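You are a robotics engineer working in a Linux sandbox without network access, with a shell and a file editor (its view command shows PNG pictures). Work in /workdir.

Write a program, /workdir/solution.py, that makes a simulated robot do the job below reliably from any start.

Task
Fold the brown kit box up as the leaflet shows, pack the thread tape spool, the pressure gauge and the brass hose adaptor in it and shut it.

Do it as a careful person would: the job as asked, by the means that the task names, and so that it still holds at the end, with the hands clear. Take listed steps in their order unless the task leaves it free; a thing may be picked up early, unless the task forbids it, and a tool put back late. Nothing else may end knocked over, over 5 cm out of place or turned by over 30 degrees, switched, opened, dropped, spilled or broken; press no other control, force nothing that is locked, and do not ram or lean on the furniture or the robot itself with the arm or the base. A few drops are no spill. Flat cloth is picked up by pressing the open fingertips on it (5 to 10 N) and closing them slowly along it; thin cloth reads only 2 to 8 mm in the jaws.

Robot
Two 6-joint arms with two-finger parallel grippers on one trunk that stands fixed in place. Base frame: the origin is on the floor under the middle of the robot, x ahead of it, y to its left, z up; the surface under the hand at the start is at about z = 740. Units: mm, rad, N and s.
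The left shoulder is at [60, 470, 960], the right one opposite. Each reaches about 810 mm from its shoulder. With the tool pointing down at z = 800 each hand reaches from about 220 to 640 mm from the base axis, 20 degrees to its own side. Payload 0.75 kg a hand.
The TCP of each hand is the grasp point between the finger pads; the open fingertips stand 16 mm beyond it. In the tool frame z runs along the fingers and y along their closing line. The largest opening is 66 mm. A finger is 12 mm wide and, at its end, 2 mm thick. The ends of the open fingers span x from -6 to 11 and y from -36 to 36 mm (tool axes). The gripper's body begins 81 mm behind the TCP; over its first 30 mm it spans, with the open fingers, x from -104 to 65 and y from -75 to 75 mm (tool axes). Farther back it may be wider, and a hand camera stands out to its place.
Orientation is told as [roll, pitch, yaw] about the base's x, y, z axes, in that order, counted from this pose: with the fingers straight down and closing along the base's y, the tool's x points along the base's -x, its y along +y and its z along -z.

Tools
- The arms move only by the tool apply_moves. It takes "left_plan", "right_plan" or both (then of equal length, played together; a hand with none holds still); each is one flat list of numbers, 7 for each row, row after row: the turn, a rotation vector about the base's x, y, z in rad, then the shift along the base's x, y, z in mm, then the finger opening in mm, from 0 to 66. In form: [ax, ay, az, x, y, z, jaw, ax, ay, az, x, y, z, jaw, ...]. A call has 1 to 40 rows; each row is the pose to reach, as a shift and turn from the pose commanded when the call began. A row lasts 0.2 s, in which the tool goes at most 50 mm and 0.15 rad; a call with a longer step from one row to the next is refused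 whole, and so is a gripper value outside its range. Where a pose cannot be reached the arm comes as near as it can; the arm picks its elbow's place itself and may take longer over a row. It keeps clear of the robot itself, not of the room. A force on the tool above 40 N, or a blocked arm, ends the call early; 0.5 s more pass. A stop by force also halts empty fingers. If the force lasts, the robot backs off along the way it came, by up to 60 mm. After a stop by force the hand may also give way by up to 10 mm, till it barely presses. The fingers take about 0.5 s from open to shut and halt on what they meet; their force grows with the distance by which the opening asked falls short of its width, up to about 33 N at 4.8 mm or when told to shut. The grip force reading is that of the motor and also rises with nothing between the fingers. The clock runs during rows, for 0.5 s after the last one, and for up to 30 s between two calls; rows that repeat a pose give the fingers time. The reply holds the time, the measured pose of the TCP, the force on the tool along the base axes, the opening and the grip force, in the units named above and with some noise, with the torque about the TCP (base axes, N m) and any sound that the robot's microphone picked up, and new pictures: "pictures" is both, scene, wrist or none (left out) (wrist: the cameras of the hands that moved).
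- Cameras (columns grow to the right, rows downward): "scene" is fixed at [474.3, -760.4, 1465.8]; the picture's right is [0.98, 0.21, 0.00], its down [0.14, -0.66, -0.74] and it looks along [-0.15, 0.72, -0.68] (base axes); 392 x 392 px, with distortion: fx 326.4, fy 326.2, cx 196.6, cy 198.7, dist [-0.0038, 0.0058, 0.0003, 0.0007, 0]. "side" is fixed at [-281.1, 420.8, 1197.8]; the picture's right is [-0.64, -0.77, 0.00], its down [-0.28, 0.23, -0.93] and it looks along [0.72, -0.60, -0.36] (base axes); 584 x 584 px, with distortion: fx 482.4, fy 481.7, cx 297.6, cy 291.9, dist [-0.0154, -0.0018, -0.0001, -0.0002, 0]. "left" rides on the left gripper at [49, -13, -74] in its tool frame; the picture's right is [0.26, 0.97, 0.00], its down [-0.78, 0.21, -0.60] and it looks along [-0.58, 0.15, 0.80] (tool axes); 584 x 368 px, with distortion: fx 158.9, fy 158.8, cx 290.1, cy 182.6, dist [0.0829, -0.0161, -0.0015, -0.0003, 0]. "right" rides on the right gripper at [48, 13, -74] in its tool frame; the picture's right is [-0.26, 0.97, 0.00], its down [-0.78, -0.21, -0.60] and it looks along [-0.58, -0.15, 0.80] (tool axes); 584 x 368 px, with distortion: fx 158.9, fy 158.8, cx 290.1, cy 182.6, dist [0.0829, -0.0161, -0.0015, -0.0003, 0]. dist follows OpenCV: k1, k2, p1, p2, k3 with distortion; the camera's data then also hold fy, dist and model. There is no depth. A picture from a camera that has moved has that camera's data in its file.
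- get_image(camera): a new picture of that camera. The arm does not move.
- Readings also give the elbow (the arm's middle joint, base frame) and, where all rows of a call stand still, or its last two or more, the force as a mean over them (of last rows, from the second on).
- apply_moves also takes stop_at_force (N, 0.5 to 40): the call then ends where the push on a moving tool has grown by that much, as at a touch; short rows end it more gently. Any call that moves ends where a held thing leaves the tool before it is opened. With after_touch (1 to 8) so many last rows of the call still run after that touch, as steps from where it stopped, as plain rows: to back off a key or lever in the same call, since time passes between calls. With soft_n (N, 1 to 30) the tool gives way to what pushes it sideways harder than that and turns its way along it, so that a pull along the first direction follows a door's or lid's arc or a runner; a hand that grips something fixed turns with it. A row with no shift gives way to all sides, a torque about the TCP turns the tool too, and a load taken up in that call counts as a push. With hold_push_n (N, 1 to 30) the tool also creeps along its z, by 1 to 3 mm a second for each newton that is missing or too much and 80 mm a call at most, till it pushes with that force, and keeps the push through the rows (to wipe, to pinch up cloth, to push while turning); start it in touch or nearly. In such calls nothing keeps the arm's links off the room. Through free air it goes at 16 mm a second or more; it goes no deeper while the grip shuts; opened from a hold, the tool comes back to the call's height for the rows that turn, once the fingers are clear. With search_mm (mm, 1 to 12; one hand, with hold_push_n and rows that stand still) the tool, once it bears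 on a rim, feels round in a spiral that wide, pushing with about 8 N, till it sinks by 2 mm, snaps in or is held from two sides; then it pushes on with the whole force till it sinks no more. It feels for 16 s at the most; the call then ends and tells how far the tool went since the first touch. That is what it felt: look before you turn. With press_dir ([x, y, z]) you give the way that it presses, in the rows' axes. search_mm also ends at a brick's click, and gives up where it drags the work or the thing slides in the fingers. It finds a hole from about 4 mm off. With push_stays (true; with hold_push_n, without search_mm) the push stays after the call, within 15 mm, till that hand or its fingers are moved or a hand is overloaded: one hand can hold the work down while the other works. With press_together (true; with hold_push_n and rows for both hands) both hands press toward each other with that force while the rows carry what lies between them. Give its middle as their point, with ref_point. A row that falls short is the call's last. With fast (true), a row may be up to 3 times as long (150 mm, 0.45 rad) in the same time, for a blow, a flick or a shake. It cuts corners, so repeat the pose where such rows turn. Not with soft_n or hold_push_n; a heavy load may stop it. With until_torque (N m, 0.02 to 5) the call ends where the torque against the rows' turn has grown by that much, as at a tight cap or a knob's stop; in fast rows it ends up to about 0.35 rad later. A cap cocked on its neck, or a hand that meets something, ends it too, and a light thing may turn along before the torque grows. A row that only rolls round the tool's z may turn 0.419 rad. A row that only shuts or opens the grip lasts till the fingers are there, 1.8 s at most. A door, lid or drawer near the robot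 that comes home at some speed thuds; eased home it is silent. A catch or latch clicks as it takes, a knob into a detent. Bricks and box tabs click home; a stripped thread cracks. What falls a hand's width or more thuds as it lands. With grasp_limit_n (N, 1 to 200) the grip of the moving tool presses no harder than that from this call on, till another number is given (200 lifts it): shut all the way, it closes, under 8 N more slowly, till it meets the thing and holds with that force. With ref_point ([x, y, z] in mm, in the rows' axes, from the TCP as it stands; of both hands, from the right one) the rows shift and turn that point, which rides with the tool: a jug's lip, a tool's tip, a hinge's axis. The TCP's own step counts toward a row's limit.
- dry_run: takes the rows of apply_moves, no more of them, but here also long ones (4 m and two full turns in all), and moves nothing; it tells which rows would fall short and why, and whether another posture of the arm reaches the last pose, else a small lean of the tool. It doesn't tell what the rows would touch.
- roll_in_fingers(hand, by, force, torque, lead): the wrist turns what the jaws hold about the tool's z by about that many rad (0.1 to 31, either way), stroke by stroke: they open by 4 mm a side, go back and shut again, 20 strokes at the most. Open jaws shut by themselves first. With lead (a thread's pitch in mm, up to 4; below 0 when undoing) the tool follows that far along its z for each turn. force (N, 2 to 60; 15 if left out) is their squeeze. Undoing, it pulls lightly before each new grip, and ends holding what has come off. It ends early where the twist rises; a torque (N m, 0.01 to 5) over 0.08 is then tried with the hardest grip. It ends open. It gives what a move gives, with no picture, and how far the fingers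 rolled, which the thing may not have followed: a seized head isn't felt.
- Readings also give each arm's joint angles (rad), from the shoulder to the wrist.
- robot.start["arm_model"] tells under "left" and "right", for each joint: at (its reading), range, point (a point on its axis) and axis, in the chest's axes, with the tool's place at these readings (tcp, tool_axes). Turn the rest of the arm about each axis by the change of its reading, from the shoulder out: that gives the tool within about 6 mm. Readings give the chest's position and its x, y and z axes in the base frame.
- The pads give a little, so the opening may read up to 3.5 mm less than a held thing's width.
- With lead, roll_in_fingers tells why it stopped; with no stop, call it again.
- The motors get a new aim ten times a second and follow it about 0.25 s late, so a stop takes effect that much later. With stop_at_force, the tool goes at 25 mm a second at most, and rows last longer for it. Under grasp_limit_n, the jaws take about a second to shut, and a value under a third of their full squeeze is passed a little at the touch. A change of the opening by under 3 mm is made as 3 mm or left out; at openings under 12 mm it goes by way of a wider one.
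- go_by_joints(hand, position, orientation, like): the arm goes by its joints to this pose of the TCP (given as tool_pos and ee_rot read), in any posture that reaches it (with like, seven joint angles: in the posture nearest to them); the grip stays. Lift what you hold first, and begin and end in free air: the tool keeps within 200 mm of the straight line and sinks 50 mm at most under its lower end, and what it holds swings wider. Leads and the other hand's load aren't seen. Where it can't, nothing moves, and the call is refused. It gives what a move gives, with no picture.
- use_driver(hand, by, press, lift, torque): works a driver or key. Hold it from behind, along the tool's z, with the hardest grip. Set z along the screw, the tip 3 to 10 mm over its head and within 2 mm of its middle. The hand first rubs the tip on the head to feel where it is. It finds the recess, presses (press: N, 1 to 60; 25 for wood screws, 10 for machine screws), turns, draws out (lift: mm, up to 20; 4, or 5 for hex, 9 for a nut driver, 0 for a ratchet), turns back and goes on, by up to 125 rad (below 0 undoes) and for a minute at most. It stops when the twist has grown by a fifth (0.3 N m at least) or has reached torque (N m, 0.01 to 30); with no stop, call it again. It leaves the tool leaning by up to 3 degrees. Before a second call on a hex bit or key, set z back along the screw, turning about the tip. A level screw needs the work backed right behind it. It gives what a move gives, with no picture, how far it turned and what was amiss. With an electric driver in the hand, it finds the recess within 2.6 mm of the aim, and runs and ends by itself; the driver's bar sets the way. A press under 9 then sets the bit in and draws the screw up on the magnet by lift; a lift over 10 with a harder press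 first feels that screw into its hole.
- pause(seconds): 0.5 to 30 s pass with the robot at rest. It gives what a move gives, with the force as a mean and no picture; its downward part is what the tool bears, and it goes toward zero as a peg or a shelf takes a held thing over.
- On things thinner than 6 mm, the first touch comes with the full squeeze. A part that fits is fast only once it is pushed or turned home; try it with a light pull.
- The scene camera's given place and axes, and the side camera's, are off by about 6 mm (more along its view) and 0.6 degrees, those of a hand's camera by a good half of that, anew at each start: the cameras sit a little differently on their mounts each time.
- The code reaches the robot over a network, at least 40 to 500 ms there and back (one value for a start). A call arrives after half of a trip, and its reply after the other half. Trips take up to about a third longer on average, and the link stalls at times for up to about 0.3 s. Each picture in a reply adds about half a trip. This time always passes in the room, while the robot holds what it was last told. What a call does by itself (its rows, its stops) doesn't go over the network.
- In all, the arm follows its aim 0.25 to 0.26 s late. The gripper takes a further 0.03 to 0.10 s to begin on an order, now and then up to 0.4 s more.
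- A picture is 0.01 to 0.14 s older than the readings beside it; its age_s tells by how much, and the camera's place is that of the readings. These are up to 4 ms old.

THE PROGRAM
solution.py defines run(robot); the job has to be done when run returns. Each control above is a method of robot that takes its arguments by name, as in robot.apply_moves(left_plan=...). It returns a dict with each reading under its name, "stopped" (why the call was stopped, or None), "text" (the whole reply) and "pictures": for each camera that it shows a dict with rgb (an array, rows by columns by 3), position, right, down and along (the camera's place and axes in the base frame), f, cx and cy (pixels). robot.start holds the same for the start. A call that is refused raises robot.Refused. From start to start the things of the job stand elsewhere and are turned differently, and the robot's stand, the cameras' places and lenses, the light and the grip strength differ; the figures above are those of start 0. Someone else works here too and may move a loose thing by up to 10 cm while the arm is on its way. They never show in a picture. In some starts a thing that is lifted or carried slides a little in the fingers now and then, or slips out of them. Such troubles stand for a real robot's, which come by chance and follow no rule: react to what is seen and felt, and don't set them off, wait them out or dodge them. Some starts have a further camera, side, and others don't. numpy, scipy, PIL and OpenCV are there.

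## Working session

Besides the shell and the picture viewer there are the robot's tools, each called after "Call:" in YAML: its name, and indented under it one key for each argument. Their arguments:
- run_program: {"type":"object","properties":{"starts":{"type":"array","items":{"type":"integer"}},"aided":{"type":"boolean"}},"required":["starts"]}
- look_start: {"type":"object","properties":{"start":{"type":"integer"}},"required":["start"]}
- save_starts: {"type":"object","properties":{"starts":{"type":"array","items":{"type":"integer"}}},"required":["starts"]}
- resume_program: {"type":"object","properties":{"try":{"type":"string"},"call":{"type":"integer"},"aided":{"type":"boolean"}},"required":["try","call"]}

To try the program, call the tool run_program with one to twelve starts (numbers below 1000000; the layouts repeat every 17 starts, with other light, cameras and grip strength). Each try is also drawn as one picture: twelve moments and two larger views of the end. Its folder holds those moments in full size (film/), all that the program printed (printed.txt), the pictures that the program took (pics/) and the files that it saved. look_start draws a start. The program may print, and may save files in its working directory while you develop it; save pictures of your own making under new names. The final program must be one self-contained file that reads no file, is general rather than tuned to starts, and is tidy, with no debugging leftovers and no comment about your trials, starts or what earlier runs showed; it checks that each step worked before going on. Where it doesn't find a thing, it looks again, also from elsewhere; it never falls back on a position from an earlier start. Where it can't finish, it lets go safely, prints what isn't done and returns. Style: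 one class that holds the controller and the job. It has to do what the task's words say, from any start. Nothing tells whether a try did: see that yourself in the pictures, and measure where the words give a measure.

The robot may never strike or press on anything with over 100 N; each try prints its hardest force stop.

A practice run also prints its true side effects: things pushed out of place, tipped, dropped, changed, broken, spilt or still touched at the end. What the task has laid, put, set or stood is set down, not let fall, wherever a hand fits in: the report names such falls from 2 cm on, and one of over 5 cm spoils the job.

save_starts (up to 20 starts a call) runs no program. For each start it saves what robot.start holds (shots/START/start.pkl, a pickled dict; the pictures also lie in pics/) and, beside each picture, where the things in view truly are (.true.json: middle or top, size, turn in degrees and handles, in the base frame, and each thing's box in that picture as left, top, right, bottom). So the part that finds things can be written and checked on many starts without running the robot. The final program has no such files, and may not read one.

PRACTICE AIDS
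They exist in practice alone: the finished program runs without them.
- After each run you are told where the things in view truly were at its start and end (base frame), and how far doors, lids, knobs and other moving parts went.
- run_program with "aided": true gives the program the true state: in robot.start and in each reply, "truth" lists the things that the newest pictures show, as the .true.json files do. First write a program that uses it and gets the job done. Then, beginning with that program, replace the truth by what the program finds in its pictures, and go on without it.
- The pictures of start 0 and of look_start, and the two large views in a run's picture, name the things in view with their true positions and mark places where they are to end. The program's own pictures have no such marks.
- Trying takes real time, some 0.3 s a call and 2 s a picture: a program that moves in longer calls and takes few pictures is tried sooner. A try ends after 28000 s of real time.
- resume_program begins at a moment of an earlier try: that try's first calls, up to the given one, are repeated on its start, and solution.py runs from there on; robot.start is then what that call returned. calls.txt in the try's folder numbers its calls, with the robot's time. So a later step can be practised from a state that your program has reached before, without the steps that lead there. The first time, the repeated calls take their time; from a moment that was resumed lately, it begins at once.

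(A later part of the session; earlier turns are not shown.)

```bash
cd /workdir; cat part_plan.py; cat devc.py mock.py
```

```text
    # ---- keeping clear --------------------------------------------------------------------

    def balls(self, hand, axes, tip, jaw):
        """The hand and forearm as balls (the fingers first), and the joints, for any array of poses."""
        finger = FINGER_BALLS + np.array([0, jaw / 2, 0, 0])
        own = np.r_[finger, finger * [1, -1, 1, 1], BODY_BALLS]
        q = self.joints_for(hand, axes, tip)
        elbow, wrist = (p[..., None, :] for p in self.arm_pose(hand, q)[2:])
        centres = np.concatenate([tip[..., None, :] + own[:, :3] @ np.swapaxes(axes, -1, -2),
                                  wrist + (elbow - wrist) * np.array([[.2], [.4], [.65]])], -2)
        return centres, np.r_[own[:, 3], 42, 42, 36], q

    def body(self, hand):
        """The balls of a hand where it now is, as rows of x, y, z, radius."""
        centres, radii, _ = self.balls(hand, *self.pose(hand), self.jaw[hand])
        return np.c_[centres, radii]

    def swept(self, hand, ways, index):
        """The balls of a hand at all poses of one way of a track."""
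        centres, radii, _ = self.balls(hand, ways.axes[index], ways.tips[index], ways.jaw)
        return np.c_[centres.reshape(-1, 3), np.tile(radii, len(centres))]

    def part_balls(self, name):
        radius, height = PARTS[name][:2]
        points = ring(radius - 9, height - 10, 8)
        if name == 'gauge':
            points = np.r_[points, ring(STEM - 9, height - 10, 1 if np.isfinite(self.parts[name][2]) else 12)]
        return balls_at(placed(points, np.nan_to_num(self.parts[name])), 10)

    def scenery(self, without=()):
        """Balls on what stands up from the table: the box's panels, the parts and the leaflet."""
        points, _, _, owner = self.rim(self.frames(), 14)
        kept = (points[:, 2] > TABLE + 8) & ~np.isin(np.array(NAMES)[owner], list(without))
        return np.vstack([balls_at(points[kept], 2), balls_at(self.obstacles, 10),
                          *[self.part_balls(name) for name in self.parts if name not in without]])

    @staticmethod
    def gap(centres, radii, others):
        if not len(others):
            return np.full(centres.shape[:-2], 1e3)
        centres = (centres - others[0, :3]).astype(np.float32)
        spots = (others[:, :3] - others[0, :3]).astype(np.float32)
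        square = (centres ** 2).sum(-1)[..., None] + (spots ** 2).sum(1) - 2 * centres @ spots.T
        return ((np.sqrt(np.maximum(square, 0)) - others[:, 3].astype(np.float32)).min(-1) - radii).min(-1)

    @staticmethod
    def for_fingers(ways, scenery):
        """A track in which the ways are disliked that bring a finger near the scenery."""
        x, y, z = np.moveaxis((scenery[:, :3] - ways.tips[..., None, :]) @ ways.axes, -1, 0)
        y, up = abs(y) - ways.jaw / 2, np.clip(-z, 0, 100)
        gap = (np.max([y - 2 - .42 * up, -y - 3, x - 5 - .2 * up, -x - 5 - .36 * up, z], 0) - scenery[:, 3]).min((1, 2), initial=1e3)
        return ways._replace(dislike=np.where(gap < -3, np.inf, ways.dislike + (np.maximum(12 - gap, 0) / 7) ** 2))

    def room(self, centres, radii, arms, scenery, touching=False):
        """The least gap to the table, the robot's plate, another arm and the scenery, which the fingers may be touching."""
        palm = 2 * len(FINGER_BALLS)
        first = palm if touching else 0
        plate = np.hypot(np.maximum(centres[..., 0] - PLATE[0], 0), np.maximum(centres[..., 2] - PLATE[1], 0)) - radii
        return np.min([(centres[..., palm:, 2] - radii[palm:]).min(-1) - TABLE, plate.min(-1),
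                       self.gap(centres, radii, arms) - 6,
                       self.gap(centres[..., first:, :], radii[first:], scenery) + 6 * touching], 0)

    def effort(self, hand, ways):
        """What each way of a track costs the arm's joints; infinite where it can't be followed."""
        q = self.joints_for(hand, ways.axes, ways.tips)
        margin = np.minimum(q - Q_LOW - [0, 0, .48, 0, 0, 0], Q_HIGH - q).min(-2) / [1, .35, .8, 1, .9, 1.3]
        wrist = ways.tips - ways.axes[..., 2] * 218
        able = ((margin.min(-1) > .13) & (abs(np.diff(q, axis=-2, prepend=q[..., :1, :])).max((-1, -2)) < 1.5)
                & ((wrist[..., 0] > PLATE[0] + 40) | (wrist[..., 2] > PLATE[1] + 40)).all(-1))
        cost = (np.maximum(.5 - margin, 0) ** 2).sum(-1) * 20 + .15 * abs(q[..., 0, :] - self.aim[hand]).max(-1)
        return np.where(able, cost + ways.dislike, np.inf)

    def choose(self, hand, ways, scenery, arms=(), limit=np.inf):
        """The cost and the index of the best way of a track; None for the index if none costs less than the limit."""
        off_table = ((ways.tips[..., 2] < TABLE + 8) & (self.inside_table(ways.tips) < 20)).any(1)
        effort = np.where(off_table, np.inf, self.effort(hand, ways))
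        order, best = effort.argsort()[:600], (limit, None)
        for some in np.array_split(order, len(order) // 20 + 1):
            if effort[some[0]] >= best[0]:
                break
            centres, radii, _ = self.balls(hand, ways.axes[some], ways.tips[some], ways.jaw)
            room = self.room(centres, radii, arms, scenery, ways.touching).min(1)
            cost = np.where(room < 3, np.inf, effort[some] + (np.maximum(25 - room, 0) / 15) ** 2)
            if cost.min() < best[0]:
                best = cost.min(), int(some[cost.argmin()])
        return best

    def choose_hand(self, ways, scenery, hands=HANDS, limit=np.inf):
        """The cost, the hand and the index of the best way of a track for either hand."""
        best = limit, None, None
        for hand in hands:
            cost, index = self.choose(hand, ways, scenery, (), best[0])
            if index is not None:
                best = cost, hand, index
        return best

    def plan_team(self, work, helper, hands=HANDS, limit=np.inf):
        """The cost, the working hand and the ways (its own, the other hand's) to do two tracks side by side."""
        scenery, best = self.scenery(PARTS), (limit, None, None, None)
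        if helper is None:
            return (*self.choose_hand(work, scenery, hands, limit), None)
        for hand in hands:
            team = ((hand, work), (OTHER[hand], helper))
            alone = [self.choose(*member, scenery, (), best[0]) for member in team]
            for first in (0, 1):
                (cost, index), (least, _) = alone[first], alone[1 - first]
                if cost + least < best[0]:
                    extra, other = self.choose(*team[1 - first], scenery, self.swept(*team[first], index), best[0] - cost)
                    if other is not None:
                        best = (cost + extra, hand, *((index, other) if first == 0 else (other, index)))
        return best

    def footprint(self, places):
        """Points on the outlines of the box's panels when it stands at some places."""
        axes, origin = self.box()
        return placed((self.rim(self.frames(), 22)[0] - origin) @ axes + HALF * Z, places)

    def awkward(self, places):
        """What it costs to have the box at some places, given the table's edges, the robot and the leaflet."""
        points = self.footprint(places)
        base = self.inside_table(placed(np.c_[PANELS['base'][3], np.zeros(4)], places)).min(1)
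        overhang = np.maximum(-self.inside_table(points), 0).max(1)
        under = np.maximum(np.where(points[..., 2] > TABLE + 10, PLATE[0] + 25, PLATE[0] - 20) - points[..., 0], 0).max(1)
        gap = self.gap(points, 0, balls_at(self.obstacles[self.obstacles[:, 2] < TABLE + 30], 0))
        return (overhang / 20) ** 2 + (under / 50) ** 2 + (np.maximum(20 - base, 0) / 8) ** 2 + (np.maximum(45 - gap, 0) / 12) ** 2

    def in_the_way(self, zone):
        """The parts on the table that touch some balls."""
        return [name for name in self.parts
                if name not in self.packed and self.gap(self.part_balls(name)[:, :3], 10, zone) < 0]

    def zone(self, team, places=()):
        """Balls on the room that some hands (hand, track, index) need, and the box at some places."""
        return np.vstack([balls_at(self.footprint(np.reshape(places, (-1, 3))), 22),
                          *[self.swept(*member) + [0, 0, 0, 14] for member in team if member[2] is not None]])

    def holding(self, spots):
        """The ways to press the card down with the shut fingers at one of some spots (x, y, dislike)."""
        usable = STANCES[:, 2] % 60 == 0
        pairs = grid(range(len(spots)), np.flatnonzero(usable)).astype(int)
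        spots = np.array(spots, float)[pairs[:, 0]]
        tips = placed(spots * [1, 1, 0], self.place())[:, None] + np.array([[3], [62]]) * Z
        return track(self.box()[0] @ STANCE_AXES[pairs[:, 1]], tips, 0, spots[:, 2] + (STANCES[pairs[:, 1], 1] / 60) ** 2, False)

    def handles(self):
        """The ways to take hold of the box: by a side that stands, else by pressing on the flat card."""
        options = [(end, y, lean, flip) for end in '+-' if 70 < self.folds()['side' + end] < 110
                   for y in (-25, -5, 20) for lean in range(-45, 46, 15) for flip in (1, -1)]
        if not options:
            return self.holding([(0, 20, 0), (0, -35, .2), (0, 175, 1)])
        frames, axes, tips = self.frames(), [], []
        for end, y, lean, flip in options:
            sign, (panel, origin) = int(end + '1'), frames['side' + end][:2]
            axes.append(panel @ about(2, np.radians(lean)) @ np.c_[Y * flip * -sign, Z * flip, -sign * X])
            tips.append(origin + panel @ [sign * 117.5, y, 0] + np.array([[0], [50]]) * Z)
        ways = track(np.array(axes), tips, 34, np.array([(lean / 70) ** 2 for _, _, lean, _ in options]))
        return self.for_fingers(ways, self.scenery(('side+', 'side-')))

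    def grasps(self, name, place, yaws, leans=(0,)):
        """The ways to have a part that stands at a place between the jaws: down at it, and above it."""
        radius, height = PARTS[name][:2]
        yaw, lean = grid(yaws, np.radians(leans)).T
        axes = about(2, place[2] + yaw - np.pi / 2) @ about(1, lean) @ DOWN
        boxed = self.in_box(place)
        tips = (np.r_[place[:2], TABLE + height / 2 + 2 * HALF * boxed]
                + axes[:, :, 2] * ((height / 2 - 4 - 5 * abs(np.sin(lean))) / np.cos(lean))[:, None])
        return track(axes, tips[:, None] + np.array([[0], [70]]) * Z, min(66, 2 * radius + 26 - 18 * boxed), (lean / .5) ** 2)

    def in_box(self, place):
        return bool((abs(((np.r_[place[:2], 0] - self.box()[1]) @ self.box()[0])[:2]) < (80, 62)).all())

    def plan_shift(self, handles, goal, limit=np.inf):
        """The cost, the hand, the track and its index for taking the box to a place by one of some handles."""
        steps = [carried(handles, self.place(), place) for place in np.linspace(self.place(), goal, 3)]
        ways = handles._replace(axes=np.concatenate([s.axes for s in steps], 1), tips=np.concatenate([s.tips for s in steps], 1))
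        cost, hand, index = self.choose_hand(ways, balls_at(self.obstacles, 10), HANDS, limit)
        return cost, hand, ways, index

    def better_place(self, work, helper, hands, limit):
        """A place for the box at which a step, with the way there, costs less than a limit, and the room needed."""
        start, handles = self.place(), self.handles()
        places = grid(np.arange(330, 581, 31), np.arange(-250, 310, 31), start[2] + np.arange(-6, 7) * np.pi / 12 * bool(handles.jaw))
        places = np.unique(places, axis=0)
        way = np.linalg.norm((places - start) / [250, 250, 1.5], axis=1) + 1
        cost = way + self.awkward(places)
        places, cost = places[cost < min(limit, 12)], cost[cost < min(limit, 12)]
        bound = np.full(len(places), np.inf)
        for hand in hands:
            own = self.effort(hand, carried(work, start, places)).min(1) + cost
            able = own < limit
            if helper is not None and able.any():
                few = np.unique(np.linspace(0, len(helper.tips) - 1, 250).astype(int))
                some = track(helper.axes[few, :1], helper.tips[few, :1], 0, helper.dislike[few])
                own[able] += .7 * self.effort(OTHER[hand], carried(some, start, places[able])).min(1)
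            bound = np.minimum(bound, own)
        best = limit, None, None
        for count, i in enumerate(bound.argsort()):
            if bound[i] >= best[0] or count > (50 if best[1] is not None else 200):
                break
            there = [ways and carried(ways, start, places[i]) for ways in (work, helper)]
            self.state[SLOT['box']] = places[i]
            total, hand, *indices = self.plan_team(*there, hands, best[0] - cost[i])
            self.state[SLOT['box']] = start
            if hand:
                path = np.linspace(start, places[i], 12)
                shift, *mover = self.plan_shift(handles, places[i], (best[0] - total - cost[i]) * 3)
                zone = self.zone([*zip((hand, OTHER[hand]), there, indices), mover], path)
                total += cost[i] + shift / 3 + .7 * len(self.in_the_way(zone))
                total += max(self.awkward(path).max() - self.awkward(path[[0, -1]]).max(), 0)
                if mover[0] and total < best[0]:
                    best = total, places[i], zone
        self.note('place', start, best[:2], len(places), count)
        return best[1:]

    def joint_line(self, hand, a, b):
        """Rows on the straight line between two postures."""
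        tools, tcps = self.arm_pose(hand, np.linspace(a, b, 9))[:2]
        swings = np.linalg.norm(turn_of(tools[1:] @ np.swapaxes(tools[:-1], 1, 2)), axis=1)
        count = 8 * max(np.linalg.norm(np.diff(tcps, axis=0), axis=1).max() / 36, swings.max() / .125)
        return np.linspace(a, b, int(count) + 2)[1:]

    def route(self, hand, axes, tip, jaw):
        """Rows that lead through free air to a pose, over and around what is in the way; None if there are none."""
        arms, scenery = self.body(OTHER[hand]), self.scenery()

        def room(q):
            tools, tips = self.pose(hand, q)
            return np.minimum(self.room(*self.balls(hand, tools, tips, jaw)[:2], arms, scenery), tips[:, 2] - TABLE - 10), tips

        ends = [self.pose(hand, self.aim[hand]), (axes, tip)]
        shifts = [Z * 40, Z * 90, Z * 160, *(about(2, np.arange(6) * np.pi / 3) @ [90, 0, 70])]
        poses = ends + [self.parking(hand)] + [(a, p + s) for a, p in ends for s in shifts + [a[:, 2] * -60]]
        stops = np.array([self.joints_for(hand, *pose) for pose in poses])
        able = ((stops > Q_LOW) & (stops < Q_HIGH)).all(1)
        if not able[1]:
            return None
        able[0] = True
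        stops = stops[able]
        at_ends, places = room(stops[:2])
        cost, lines = np.linalg.norm(stops - stops[:, None], axis=2) * 5 + 1, {}
        while True:
            before, legs, node = shortest_path(cost, indices=0, return_predecessors=True)[1], [], 1
            while node > 0:
                legs.insert(0, (before[node], node))
                node = before[node]
            if node < 0:
                return None
            if all(leg in lines for leg in legs):
                return np.concatenate([lines[leg] for leg in legs])
            for leg in set(legs) - set(lines):
                lines[leg] = self.joint_line(hand, *stops[list(leg)])
                gaps, tips = room(lines[leg])
                wanted = np.minimum(22, (at_ends - 2 + .25 * np.linalg.norm(tips[:, None] - places, axis=2)).min(1))
                short = (wanted - gaps).clip(0).max()
                blocked = (gaps < np.minimum(wanted, 6) - 4).any()
                cost[leg] = np.inf if blocked else len(lines[leg]) + 1 + short ** 2 / 4

    def travel(self, hand, axes, tip, jaw, **how):
        rows = self.route(hand, axes, tip, max(jaw, self.jaw[hand]))
        if rows is None:
            raise RuntimeError(f'no free way for the {hand} hand')
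        self.play({hand: [(q, jaw, np.zeros(3)) for q in rows]}, **how)

    @staticmethod
    def parking(hand):
        side = 1 if hand == 'left' else -1
        return leaning(-45 * side, 10, -45 * side), np.array([320.0, 350 * side, TABLE + 210])

    def viewpoints(self, hand, keys, ranges, sight, known):
        """Poses from which a hand's camera sees some points, best along a line of sight and unlike known postures."""
        eye = self.mount[hand][1]
        axes = np.tile(STANCE_AXES, (len(ranges), 1, 1))
        far = np.repeat(ranges, len(STANCE_AXES))
        tips = keys.mean(0) - apply(axes, eye + unit(np.array([-.1, 0, 1])) * far[:, None])
        rays = (keys - (tips + axes @ eye)[:, None]) @ axes
        seen = (abs(rays[..., 0] / rays[..., 2] + .11) < .31) & (abs(rays[..., 1] / rays[..., 2]) < 1.2)
        dislike = 5 * (1 - seen.mean(1)) + far / 200 + 8 * (1 - axes[:, :, 2] @ sight)
        for q in known:
            dislike += 4 * np.exp(-np.linalg.norm((self.joints_for(hand, axes, tips) - q) * [2, 2, 2, 1.5, 1.5, .7], axis=1))
        return track(axes, tips[:, None], 0, np.where(tips[:, 2] > TABLE + 70, dislike, np.inf), False)

import sys, pickle, time, traceback
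from core import *
np.set_printoptions(precision=1,suppress=True,linewidth=220)
TRUE={'front':'front wall','top':'wall top','inner':'inner wall','back':'back wall','lid':'lid','flap':'lid flap'}
for e,w in (('+','right'),('-','left')): TRUE.update({'side'+e:w+' side','front ear'+e:w+' front ear','back ear'+e:w+' back ear','wing'+e:w+' lid wing'})
class Tap:
    def __init__(s,robot): s.r=robot; s.n=0; s.log=[]; s.true={}; s.fresh=set(); s.start=robot.start; s.Refused=robot.Refused; s.take(robot.start)
    def take(s,o):
        if o.get('truth'): s.fresh=set()
        for t in o.get('truth') or []: n=t['name'].replace('brown kit box ',''); s.true[n]=t; s.fresh.add(n)
        for l in o.get('text','').split('\n'):
            if s.n and any(w in l for w in ('sound','click','hear','out of reach','thud')): print(f'   [{s.n}] !',l[:200])
        if o.get('stopped'): print(f'   [{s.n}] stopped',o['stopped'])
    def __getattr__(s,name):
        def f(**k):
            o=getattr(s.r,name)(**k); s.n+=1; s.take(o); return o
        return f
class Dev(KitBoxJob):
    cheat=True; probing=True
    def __init__(s,robot,state=None):
        sys.stdout=open('out.txt','w',buffering=1); tap=Tap(robot); s.fits=[]
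        if state:
            s.__dict__.update(pickle.load(open(state,'rb'))); tap.n=s.n0; tap.true={**s.true0,**tap.true}; s.robot=tap; s.reading.update(robot.start); s.fits=[]
        else: super().__init__(tap)
    def keep(s,tag=''):
        d={k:v for k,v in s.__dict__.items() if k not in('robot','fits')}; d['reading']={k:v for k,v in s.reading.items() if k not in('pictures','truth')}
        d['n0']=s.robot.n; d['true0']=s.robot.true; pickle.dump(d,open(f'state{s.robot.n}.pkl','wb')); print('== state',s.robot.n,tag,'t',s.reading['time_s'])
    def note(s,*a): print(f'[{s.robot.n}]',*[round(x,2) if isinstance(x,float) else x for x in a])
    def true_folds(s): return {k:s.robot.true[n]['now'] for k,n in TRUE.items() if n in s.robot.true}
    def true_box(s):
        b=s.robot.true.get('brown kit box'); return np.array([*b['centre'][:2],np.radians(b['yaw'])])
    def fit(s,shots,*a,**k):
        if s.cheat:
            for n,v in s.true_folds().items(): s.expect(n,v,.3)
        rec=dict(n=s.robot.n,shots=[{k:v for k,v in x.items() if k!='image'} for x in shots],state=s.state.copy(),doubt=s.doubt.copy(),looked=dict(s.looked_from),folds=s.true_folds(),fresh=set(s.robot.fresh),true={k:v for k,v in s.robot.true.items() if 'now' not in v},mount=s.mount)
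        n=super().fit(shots,*a,**k); rec['after']=s.state.copy(); s.fits.append(rec); return n
    def probe(s,h,tag,look=True):
        n=0
        if look and not s.probing: return
        if look: s.loosen(4,.03); n=s.fit([s.shot(h)])
        B,t=s.box(); tb=s.robot.true.get('brown kit box',{})
        f={k:v for k,v in s.true_folds().items() if abs(v)>1.5 and abs(v-getattr(s,'shown',{}).get(k,0))>1.5}; s.shown={**getattr(s,'shown',{}),**f}
        print(f'[{s.robot.n}]',tag,'tip',(s.pose(h)[1]-t)@B,'miss',(s.pose(h)[1]-s.pose(h,s.aim[h])[1])@B,'F',np.array(s.reading[h+'_force'])@B,'jaw',s.reading[h+'_opening'],'box',tb.get('centre'),tb.get('yaw'),'n',n,f)
    def begin(s):
        s.calibrate_mounts(); s.state[SLOT['box']]=s.true_box()
        for h in HANDS: s.park(h)
        for h,g in (('left',1),('right',-1)):
            for az,tl,ro,p in ((-50,20,-50,(380,130,130)),(-90,35,30,(420,110,110)),(0,15,-110,(350,100,110))):
                s.travel(h,leaning(az*g,tl,ro*g),np.array([p[0],p[1]*g,TABLE+p[2]]),0,pictures='wrist'); s.fit([s.shot(h,s.reading)],(30,18,10,5,2.5,2))
            s.park(h)
    def end(s):
        pickle.dump(s.fits,open('fits.pkl','wb')); sys.stdout.flush()
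def session(robot,f,state=None,cls=Dev):
    d=cls(robot,state)
    try: f(d)
    except Exception: traceback.print_exc(file=sys.stdout)
    finally: d.end()
from core import *
import tools,time,sys,traceback
np.set_printoptions(precision=1,suppress=True,linewidth=200)
N={'spool':'thread tape spool','gauge':'pressure gauge','adaptor':'brass hose adaptor'}
class R:
    Refused=KeyError
    def __init__(s,st): s.start=st
class Mock(KitBoxJob):
    verbose=False; rows=0; held=None
    def note(s,*a):
        a=[round(float(x),2) if isinstance(x,float) else x for x in a]
        if a[0]=='shift': s.log+=f' >{a[1][0]}({a[3][0]:.0f},{a[3][1]:.0f},{np.degrees(a[3][2]):.0f})'
        if a[0]=='team': s.last=a[1]
        if a[0]=='DONE' and a[1][:4]!='find': s.log+=f' {a[1].split("the ")[1].replace("front ear","fe").replace("back ear","be")}:{s.last:.1f}'
        if a[0]=='aside': s.log+=f' [{a[1][:2]} {a[2][0]} {a[5][0]:.0f},{a[5][1]:.0f}]'
        if a[0]=='AGAIN': s.log+=' again'
        if s.verbose: print(*a)
    def probe(s,*a): pass
    def keep(s,*a): pass
    def joints(s,h): return s.aim[h] if hasattr(s,'aim') else super().joints(h)
    def play(s,rows,rest=1,**k):
        s.rows+=max(map(len,rows.values()))+rest+2.5
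        for h,own in rows.items():
            for q,j,f in own:
                if (q<Q_LOW).any() or (q>Q_HIGH).any(): traceback.print_stack(limit=4); raise RuntimeError(f'cannot reach {q}')
            s.aim[h],s.jaw[h],s.load[h]=own[-1]; s.reading[h+'_opening']=s.jaw[h]
        s.heard+='click'
    def wait(s,t): s.rows+=5*t
    def shot(s,c,r=None): return {'camera':c}
    def fit(s,*a): return 99
    def watch_box(s,*a): pass
    def measure(s,*a): return True
    def grips(s,*a): return True
    def find_box(s,shots,m,*a): return m,1
    def spot_part(s,n,shots,m,span): s.parts[n]=np.r_[m[:2],s.parts[n][2]]; return True
    def put(s,n,h,axes,tip):
        a0=s.pose(h)[0]; super().put(n,h,axes,tip); s.parts[n][2]+=turn_of(axes@a0.T)[2]
    def recover(s): raise KeyboardInterrupt
    def survey(s): pass
def make(k,dy=0):
    st=tools.load(k); T=tools.truth(k); d=Mock(R(st)); d.log=''
    shots=[KitBoxJob.shot(d,c,st) for c in d.fixed]
    b=T['brown kit box']; d.state[SLOT['box']]=*b['centre'][:2],np.radians(b['yaw'])
    for h in HANDS: d.mount[h]=(np.eye(3),np.array([45,-13 if h=='left' else 13,-90.]))
    d.find_leaflet(shots); d.find_table(shots)
    G=grid(np.arange(100,850,10),np.arange(-650,750,10)); G=G[d.inside_table(G)>0]
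    d.edges=ConvexHull(np.r_[G,[[800,0],[650,-300],[800,500],[400,650]]+([[330,-500],[700,-500]] if k not in(3,4,6,10,11,13) else [])]).equations
    for n,m in N.items():
        c=T.get(m,{'centre':[480,-330],'yaw':0}); d.parts[n]=np.array([*c['centre'][:2],np.radians(c['yaw']-90)*(n=='gauge')])
    for h in HANDS: d.park(h)
    return d
if __name__=='__main__':
  for k in eval(sys.argv[1]):
    t=time.time(); d=make(k); d.verbose=len(sys.argv)>2
    try: d.work()
    except KeyboardInterrupt: d.log+=' FAILED'
    print(k,f'{time.time()-t:.0f}s sim {d.rows/5:.0f}s',d.log,flush=True)
```

```bash
cd /workdir; sed -n 1,420p part_job.py
```

```text
    # ---- small steps ----------------------------------------------------------------------

    def spot(self, name, point, folds=None):
        """A point of the flat blank as it lies in the room, with its panel's outward way and face normal."""
        axes, origin = self.frames(folds)[name][:2]
        return origin + axes @ np.r_[point, 0], axes @ np.r_[PANELS[name][2], 0], axes[:, 2]

    def at(self, x, y, z):
        axes, origin = self.box()
        return origin + axes @ [x, y, z]

    @staticmethod
    def finger_skin(axes, jaw=0.0, sides=(1, -1)):
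        """Points on the edges of the fingers' last 40 mm, from the middle of the fingertips."""
        ring = np.linspace(FINGER_END, np.roll(FINGER_END, -1, 0), 4)[:-1].reshape(-1, 3)
        edges = FINGER_END + (FINGER_UP - FINGER_END) * np.linspace(0, 4 / 3, 21)[:, None, None]
        one = np.r_[ring, edges.reshape(-1, 3)] + Y * jaw / 2
        return np.concatenate([one * [1, side, 1] for side in sides]) @ np.swapaxes(axes, -1, -2)

    def behind(self, name, point, folds, skin, side=1):
        """Where the end of a finger with this skin goes to touch a panel near a point, from under or (-1) over it."""
        axes, origin = self.frames(folds)[name][:2]
        corners = np.array(PANELS[name][3], float)
        normals = unit((np.roll(corners, -1, 0) - corners)[:, ::-1] * [1, -1])
        local = skin @ axes
        over = ((local[:, :2] + point) @ normals.T < (corners * normals).sum(1) + 1).all(1)
        return origin + axes @ np.r_[point, -side * (HALF + (side * local[over, 2]).max(initial=0))]

    def park(self, hand):
        self.let_go(hand)
        if np.linalg.norm(self.pose(hand)[1] - self.parking(hand)[1]) > 30:
            self.travel(hand, *self.parking(hand), self.jaw[hand])

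    def let_go(self, hand):
        if hand == self.holder:
            self.holder = None
            tip = self.pose(hand)[1]
            self.move(hand, [(None, tip + 3 * Z, None, np.zeros(3))], free=False, rest=0)
            self.move(hand, [(None, tip + 65 * Z)])
            self.loosen(2, .01)

    def go(self, hand, axes, tip, jaw, zone=np.zeros((0, 4))):
        """Travel to a pose, with the other hand out of a zone and out of the way if it is idle; gives a shot from there."""
        other = OTHER[hand]
        if other != self.holder:
            centres, radii, _ = self.balls(hand, axes, tip, jaw)
            body = self.body(other)
            if self.gap(body[:, :3], body[:, 3], np.r_[zone, np.c_[centres, radii]]) < 25 or self.route(hand, axes, tip, jaw) is None:
                self.park(other)
        self.travel(hand, axes, tip, jaw, pictures='wrist')
        return self.shot(hand, self.reading)

    def approach(self, hand, axes, tip, jaw, *zone):
        self.watch_box([self.go(hand, axes, tip, jaw, *zone)])

    def look_at(self, keys, known, ranges=(210, 290), sight=-Z, hands=HANDS):
        """A shot of some points by the hand that has the best view; known lists the postures used, and grows."""
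        best = np.inf, None
        for hand in hands:
            ways = self.viewpoints(hand, keys, ranges, sight, [q for h, q in known if h == hand])
            cost, index = self.choose(hand, ways, self.scenery(), (), best[0])
            if index is not None:
                best = cost, hand, ways.axes[index, 0], ways.tips[index, 0]
        if best[1] is None:
            raise RuntimeError('no hand gets a view')
        shot = self.go(*best[1:], 0, balls_at(np.linspace(keys.mean(0), best[3], 5), 30))
        known.append((best[1], self.aim[best[1]]))
        return shot

    def watch_box(self, shots):
        """Fit the box to some shots; where they deny it, look for it further off."""
        state, doubt, place = self.state.copy(), self.doubt.copy(), self.place()
        self.fit(shots)
        borne, denied = self.evidence(shots)
        self.note('watch', borne, denied, self.place() - place)
        if borne > 30 and denied < .3 * borne:
            return
        self.state, self.doubt = state, doubt
        shots = shots + [self.shot(camera) for camera in self.fixed]
        _, staying = self.find_box(shots, place, (0, 0, 0), (14, 14, .08))
        there, agreement = self.find_box(shots, place, (130, 130, .65), (14, 14, .08))
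        self.note('search', staying, agreement, there - place)
        if agreement > max(.3, staying * 1.15 + .05):
            self.believe(there)
        self.fit(shots)
        if np.linalg.norm((self.place() - place) * [1, 1, 150]) > 25:
            raise RuntimeError('the box has moved')

    def inspect(self, name, angles, along=(), sight=None):
        """Let go of the box, look at a panel and measure its crease; gives the angle."""
        self.let_go(self.holder or 'left')
        known = []
        for _ in range(3):
            points, _, _, owner = self.rim(self.frames(), 14)
            _, out, face = self.spot(name, (0, 0), {name: 90})
            shot = self.look_at(points[np.isin(np.array(NAMES)[owner], (name, PANELS[name][0], *along))], known,
                                sight=unit(-out - .6 * face) if sight is None else sight)
            self.loosen(4, .03)
            self.watch_box([shot])
            if self.measure([shot], name, angles, along):
                break
        self.probe(shot['camera'], 'inspected ' + name, False)
        return self.folds()[name]

    def hold(self, hand, axes, tip, force, *zone):
        """Press the card down with the shut fingers."""
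        skin, start = self.finger_skin(axes), self.box()
        low, spot = skin[skin[:, 2].argmin()], ((tip - start[1]) @ start[0])[:2]
        self.approach(hand, axes, self.at(*spot, 65) - low, 0, *zone)
        touch = self.at(*spot, HALF) - low
        self.move(hand, [(None, touch + 10 * Z)])
        self.holder = hand
        self.move(hand, [(None, touch), (None, touch, None, -force * Z)], 5, free=False)
        self.loosen(3, .015)

    def team_up(self, work, helper, hands=HANDS):
        """Get the box to where two hands can follow two tracks well, and the parts out of their way.

        Gives the working hand, the two tracks as they then lie, and the way chosen from each.
        """
        for moves in range(5):
            cost, hand, *indices = self.plan_team(work, helper, hands)
            cost += self.awkward(self.place()[None])[0]
            self.note('team', cost, hand, indices)
            start, goal = self.place(), None
            if cost > 2.5 and moves < 3:
                goal, zone = self.better_place(work, helper, hands, cost - .3)
            if goal is None:
                if hand is None:
                    break
                zone = self.zone(zip((hand, OTHER[hand]), (work, helper), indices))
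                if not self.in_the_way(zone):
                    return hand, work, helper, *indices
            self.clear(zone)
            if goal is not None:
                self.shift_box(goal)
            work, helper = (ways and carried(ways, start, self.place()) for ways in (work, helper))
        raise RuntimeError('a part of the box is out of reach')

    def hold_for(self, work, spots, force):
        """Team up for a track while the other hand holds the card down; gives the hand, its way and that way's axes."""
        hand, work, helper, index, other = self.team_up(work, self.holding(spots))
        self.hold(OTHER[hand], helper.axes[other, 0], helper.tips[other, 0], force)
        return hand, index, work.axes[index, 0]

    def shift_box(self, goal):
        """Slide the box to a place, held by a side or, while it is flat, under the fingertips."""
        start = self.place()
        _, hand, ways, index = self.plan_shift(self.handles(), goal)
        if hand is None:
            raise RuntimeError('the box is out of reach')
        zone = self.zone([(hand, ways, index)])
        self.note('shift', hand, start, goal)
        if not ways.jaw:
            self.hold(hand, ways.axes[index, 0], ways.tips[index, 0], 8, zone)
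            return self.drag(hand, goal)
        self.approach(hand, ways.axes[index, 1], ways.tips[index, 1], ways.jaw, zone)
        path = carried(ways, start, np.linspace(self.place(), goal, 7))
        stops = list(zip(path.axes[:, index, 0], path.tips[:, index, 0]))
        self.move(hand, stops[:1], 12)
        self.move(hand, [(None, None, 10), (None, None, 0), (), ()] + stops[1:], 12, free=False)
        self.state[SLOT['box']] = goal
        self.loosen(5, .05)
        self.move(hand, [(None, None, ways.jaw), (), (), (None, stops[-1][1] + 55 * Z)], 12, pictures='wrist')
        self.watch_box([self.shot(hand, self.reading)])

    def drag(self, hand, goal):
        for _ in range(4):
            shift = (goal - self.place()) * [1, 1, 0]
            if np.linalg.norm(shift) < 8:
                break
            tip = self.pose(hand)[1] * [1, 1, 0] + self.pose(hand, self.aim[hand])[1] * Z
            shift *= min(1, 120 / np.linalg.norm(shift))
            if not np.isfinite(self.effort(hand, track(self.pose(hand)[0][None], [tip + shift], 0, 0))[0]):
                break
            self.move(hand, [(None, tip, None, unit(shift) * 3 - 8 * Z), (None, tip + shift), (None, None, None, -8 * Z)],
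                      12, free=False, pictures='wrist')
            shots = [self.shot(hand, self.reading)] + [self.shot(camera) for camera in self.fixed]
            self.believe(self.find_box(shots, self.place() + (self.pose(hand)[1] - tip) * [.85, .85, 0], (40, 40, .2), (10, 10, .05))[0])
            self.fit(shots)
            self.probe(hand, 'dragged', False)
        self.let_go(hand)

    # ---- the parts ------------------------------------------------------------------------

    def spot_part(self, name, shots, middle, span):
        """Look for a part within a span of a middle; gives whether it was found."""
        place, _ = self.find_part(name, shots, middle, span, 6)
        place, agreement = self.find_part(name, shots, place, (8, 8), 2)
        self.note('part', name, place, agreement / len(shots), self.true_part(name))
        if agreement > .55:
            self.parts[name] = place
        return agreement > .55

    def seek_part(self, name):
        """Find a part anew: with the fixed cameras, then from above where it was, then all over the table."""
        places = [self.parts[name][:2]] if name in self.parts else []
        if any(self.spot_part(name, [self.shot(camera)], np.array([450, 0]), (280, 600)) for camera in self.fixed):
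            return
        known = []
        for place in places + [self.place()[:2], (400, -250), (560, -100), (560, 150), (350, -450), (350, 350), (300, 0)]:
            shot = self.look_at(placed(ring(80, 0), np.r_[place, 0]), known, (290, 380))
            if self.spot_part(name, [shot], np.array(place), (250, 250)):
                return
        raise RuntimeError(f'the {name} is not to be seen')

    def pick(self, name, yaws, leans, hands):
        """Take hold of a part, looking at it again from just above; gives the hand."""
        for _ in range(4):
            place = np.nan_to_num(self.parts[name])
            ways = self.for_fingers(self.grasps(name, place, yaws, leans), self.scenery([name]))
            _, hand, index = self.choose_hand(ways, self.scenery(PARTS), hands)
            if hand is None:
                raise RuntimeError(f'the {name} is out of reach')
            shot = self.go(hand, ways.axes[index, 1], ways.tips[index, 1], 66, self.swept(hand, ways, index))
            if not self.spot_part(name, [shot], place, (130, 130)):
                self.seek_part(name)
                continue
            change = self.parts[name] - place
            if np.hypot(*change[:2]) < 25 and abs(wrap(change[2])) < .35:
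                break
        else:
            raise RuntimeError(f'the {name} does not stay in view')
        ways = carried(ways, place, place + change * [1, 1, name == 'gauge'])
        self.move(hand, [(ways.axes[index, 0], ways.tips[index, 0] + 32 * Z, ways.jaw)], 15, pictures='wrist')
        place = self.parts[name]
        if not self.spot_part(name, [self.shot(hand, self.reading)], place, (10, 10)):
            raise RuntimeError(f'the {name} has moved')
        tip = ways.tips[index, 0] + np.r_[(self.parts[name] - place)[:2], 0]
        self.move(hand, [(None, tip + 28 * Z), (None, tip)], 8)
        self.move(hand, [(None, None, 0)], free=False, rest=4)
        self.probe(hand, 'gripped', False)
        if not self.grips(hand, name):
            raise RuntimeError(f'the {name} is not in the jaws')
        return hand

    def grips(self, hand, name):
        return -5 < self.reading[hand + '_opening'] - PARTS[name][2] < 8

    def put(self, name, hand, axes, tip):
        """Carry a part to a pose, as low as what stands between allows, set it down and let go of it."""
        scenery = self.scenery([name])
        scenery = scenery[scenery[:, 2] < TABLE + 75]
        for tries_left in (2, 1, 0):
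            tools, tips = self.pose(hand, np.linspace(self.aim[hand], self.joints_for(hand, axes, tip), 25))
            near = np.linalg.norm(tips[:, None, :2] - scenery[:, :2], axis=2) < 52
            need = np.maximum(np.where(near, scenery[:, 2] + scenery[:, 3], 0).max(1, initial=0), tip[2] - 2) + 12
            tips[:, 2] = (need - np.linalg.norm(tips[:, None, :2] - tips[:, :2], axis=2)).max(1)
            try:
                self.move(hand, list(zip(tools, tips))[:1], 12, free=False, rest=0)
                self.move(hand, list(zip(tools, tips))[1:], 22, free=False)
                self.move(hand, [(axes, tip + 5 * Z)], 10, free=False, rest=0)
                self.move(hand, [(axes, tip), (None, None, None, -3 * Z)], 3, free=False)
                break
            except RuntimeError:
                self.parts[name] = np.r_[self.pose(hand)[1][:2], self.parts[name][2]]
                if not (tries_left and self.grips(hand, name)):
                    raise
        self.probe(hand, 'put', False)
        opening = min(66, self.reading[hand + '_opening'] + 9)
        self.move(hand, [(None, None, opening), (), (), (None, None, None, np.zeros(3)), (None, tip + 25 * Z)], 10, free=False, rest=0)
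        self.move(hand, [(None, tip + 75 * Z), (None, None, 66)], rest=2, pictures='wrist')
        if not self.spot_part(name, [self.shot(hand, self.reading)], tip, (60, 60)):
            self.seek_part(name)

    def plan_aside(self, name, hand, pose, zone):
        """The cost of the best spot for a part that a hand holds in a pose, and the pose there."""
        start = np.r_[self.parts[name][:2], 0]
        spots = grid(np.arange(280, 690, 20), np.arange(-560, 620, 20), [0])
        spots = spots[self.inside_table(spots) > 45]
        bearing = np.arctan2(*(np.r_[spots, [start]] - self.shoulder[hand]).T[1::-1])
        spots[:, 2] = bearing[:-1] - bearing[-1]
        there = carried(track(pose[0][None], [pose[1]], 66, 0), start, spots)
        upright = carried(track(about(2, np.arange(4) * np.pi / 2) @ DOWN, [pose[1]], 66, 0), start, spots)
        easy = {h: self.effort(h, upright).min(1) for h in HANDS}
        points = placed(np.array([[0, 0, 10.]]), spots)
        solid = self.gap(points, 0, np.r_[self.scenery([name]), balls_at(self.footprint(self.place()), 0), balls_at(self.obstacles * [1, 1, 0] + TABLE * Z, 45)])
        free = self.gap(points, 0, zone)
        cost = (self.effort(hand, there)[:, 0] + np.minimum(np.minimum(*easy.values()), 2) + (np.maximum(85 - solid, 0) / 20) ** 2
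                + np.where(free < 45, 8 + easy[OTHER[hand]], (np.maximum(90 - free, 0) / 45) ** 2)
                + np.maximum(380 - np.linalg.norm(spots[:, :2] - (430, 0), axis=1), 0) / 70
                + np.linalg.norm((spots - start)[:, :2], axis=1) / 500 + (np.maximum(90 - self.inside_table(spots), 0) / 45) ** 2)
        ways = track(there.axes[:, 0, 0], there.tips[:, 0], 66, np.where(solid > 45, cost, np.inf))
        cost, index = self.choose(hand, ways, self.scenery(PARTS))
        return cost, index is not None and (ways.axes[index, 0], ways.tips[index, 0])

    def set_aside(self, name, zone):
        """Move a part out of a zone, to where it is easy to take up again."""
        yaws = np.radians([65, 90, 115, 245, 270, 295] if name == 'gauge' else range(0, 360, 15))
        leans = range(-40, 41, 10)
        ways = self.for_fingers(self.grasps(name, np.nan_to_num(self.parts[name]), yaws, leans), self.scenery([name]))
        costs = {}
        for hand in HANDS:
            cost, index = self.choose(hand, ways, self.scenery(PARTS))
            costs[hand] = cost if index is None else cost + self.plan_aside(name, hand, (ways.axes[index, 0], ways.tips[index, 0]), zone)[0]
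        if not np.isfinite(min(costs.values())):
            raise RuntimeError(f'there is no place for the {name}')
        hand = self.pick(name, yaws, leans, [min(costs, key=costs.get)])
        held = self.pose(hand, self.aim[hand])
        pose = self.plan_aside(name, hand, held, zone)[1] or held
        self.note('aside', name, hand, costs, self.parts[name], pose[1])
        self.make_way(hand, *pose)
        self.put(name, hand, *pose)

    def make_way(self, hand, axes, tip):
        """Park the other hand if it is near the way to a pose."""
        centres, radii, _ = self.balls(hand, *self.pose(hand, np.linspace(self.aim[hand], self.joints_for(hand, axes, tip), 9)), 66)
        if self.gap(centres + 40 * Z, radii, self.body(OTHER[hand])).min() < 60:
            self.park(OTHER[hand])

    def clear(self, zone):
        for _ in range(7):
            crowd = self.in_the_way(zone)
            if not crowd:
                return
            self.set_aside(max(crowd, key=lambda name: np.linalg.norm(self.parts[name][:2] - (430, 100))), zone)

    def berth(self, name):
        place = BERTHS[name][0]
        return np.r_[self.at(*place[:2], 0)[:2], self.place()[2] + place[2]]

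    def lies_well(self, name):
        """Whether a part is in the box, clear of where the wings, the flap and the other parts go."""
        points = (self.part_balls(name)[:, :3] - self.box()[1]) @ self.box()[0]
        others = [np.linalg.norm(self.parts[name][:2] - self.berth(other)[:2]) - PARTS[other][0] - PARTS[name][0]
                  for other in PARTS if other != name and other not in self.packed]
        return bool((abs(points[:, :2] - (0, 2)) < (62, 43)).all()) and min(others, default=9) > 1

    def pack(self, name):
        """Put a part at its berth in the box; gives whether it lies well."""
        flips = BERTHS[name][1] - BERTHS[name][0][2] + np.array([0, np.pi])
        yaws = flips if name == 'gauge' else np.radians(range(0, 360, 15))
        if np.isnan(self.parts[name][2]):
            self.spot_part(name, [self.look_at(self.part_balls(name)[:, :3], [])], self.parts[name], (100, 100))
        place = np.nan_to_num(self.parts[name])
        takes = self.for_fingers(self.grasps(name, place, yaws), self.scenery([name]))
        cost, hand, index = self.choose_hand(takes, self.scenery(PARTS))
        if not self.in_box(place) and cost > 4:
            self.set_aside(name, balls_at(self.footprint(self.place()), 30))
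            return False
        if hand is None:
            raise RuntimeError(f'the {name} is out of reach')
        berths = self.grasps(name, self.berth(name), flips)
        if name == 'gauge':
            berths = berths._replace(dislike=self.effort(hand, takes))
        hand, _, _, index, _ = self.team_up(berths, None, [hand])
        self.watch_box([self.look_at(self.footprint(self.place())[:20], [], hands=[hand])])
        self.pick(name, yaws[index:index + 1] if name == 'gauge' else yaws, (0,), [hand])
        berths = self.grasps(name, self.berth(name), flips)
        self.make_way(hand, berths.axes[index, 0], berths.tips[index, 0])
        self.put(name, hand, berths.axes[index, 0], berths.tips[index, 0])
        if self.lies_well(name):
            self.packed.add(name)
        return name in self.packed

    # ---- folding --------------------------------------------------------------------------

    def arc(self, name, point, angles):
        return [self.spot(name, point, {name: a}) for a in angles]

    @staticmethod
    def pad_end(axes, way, jaw=PUSH_JAW):
        """From the middle of the open fingertips to the lower corner of the pad that lies toward a way."""
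        corners = (FINGER_END[[0, 3]] + Y * jaw / 2 * np.sign(axes[:, 1] @ way)) @ axes.T
        return corners[corners[:, 2].argmin()]

    def pad_stances(self, way, leans, jaw=PUSH_JAW):
        """Ways to push against a direction with one pad of the open jaws: axes, the pad's end, dislike."""
        toward = np.degrees(np.arctan2(-way[1], -way[0]))
        options = [(lean, aside, roll) for lean in leans for aside in range(-36, 37, 9) for roll in (90, 270)]
        axes = np.array([leaning(toward, lean) @ DOWN @ turn(way * np.radians(aside)) @ leaning(0, 0, toward + roll)
                         for lean, aside, roll in options])
        return (axes, np.array([self.pad_end(a, way, jaw) for a in axes]),
                np.array([(lean / 30) ** 2 + (aside / 30) ** 2 for lean, aside, _ in options]))

    def steer(self, point, way):
        """What to add to each newton of a push so that it points toward the holding hand."""
        aside, reach = np.cross(Z, way), self.pose(self.holder)[1] - point
        return aside * np.clip(reach @ aside / max(-reach @ way, 1), -.27, .27)

    def lift_stops(self, name, edge, end, push, crease):
        """Put the pad on the table beside a flat panel, push at its edge and raise it by friction."""
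        (start, way, _), = self.arc(name, edge, [0])
        aside, outside = self.steer(start, way), start + way * 6 - Z * HALF - end
        stops = [(None, outside, None, -4 * Z), (None, outside - way * 6, None, -3 * Z),
                 (None, None, None, push * (aside - way) - 3 * Z), ()]
        for angle, (point, out, face) in zip(range(5, 46, 5), self.arc(name, edge, range(5, 46, 5))):
            stops.append((None, point - face * HALF - end, None, push * (aside - out) + face * crease * min(1, angle / 10)))
        return stops

    def heel(self, name, angle):
        """The turn by which the hand leans back as it presses a panel over."""
        return turn(self.frames()[name][3] * -np.radians(np.clip((angle - 85) * .35, 0, 24)))

    def push_stops(self, name, edge, axes, end, first, last, crease, pry):
        """With the pad under a panel's raised edge, swing the panel from one angle to another."""
        angles = np.linspace(first, last, int((last - first) / 11) + 2)
        aside, stops = self.steer(*self.spot(name, edge, {name: 0})[:2]), []
        for angle, (point, out, face) in zip(angles, self.arc(name, edge, angles)):
            under = axes[:, 2] if axes[:, 2] @ face < 0 else -out
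            tip = point - face * HALF + under * np.clip((point[2] - TABLE - 4) * .8, 0, 13)
            strut, heel = np.interp(angle, (20, 80), (7, 0)), self.heel(name, angle)
            push = crease * (1 + angle / 300) + np.interp(angle, (last - 14, last + 1), (0, pry))
            stops.append((heel @ axes, tip - heel @ end, None, (aside - out) * strut + face * push))
        return [stops[0][:2]] + stops

    def pushing(self, name):
        """The ways to raise a flat panel and press it over."""
        fold = OVERFOLDS[name]
        start, way, _ = self.spot(name, fold.edge, {name: 0})
        inset = np.array(fold.further) - np.array(PANELS[name][2]) * 13
        tips = [start + way * 10, start + way * 10 + 50 * Z] + [p for p, _, _ in self.arc(name, inset, (20, 90, 120, fold.most))]
        heels = np.array([self.heel(name, a) for a in (0, 0, 20, 90, 120, fold.most)])
        axes, ends, dislike = self.pad_stances(way, (7, 13))
        return track(heels @ axes[:, None], tips - apply(heels, ends[:, None]), PUSH_JAW, dislike)

    def overfold(self, name):
        """Raise a flat panel by its edge and press it so far over that it springs back to where it is to stand."""
        fold = OVERFOLDS[name]
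        hand, _, axes = self.hold_for(self.pushing(name), fold.spots, 22)
```

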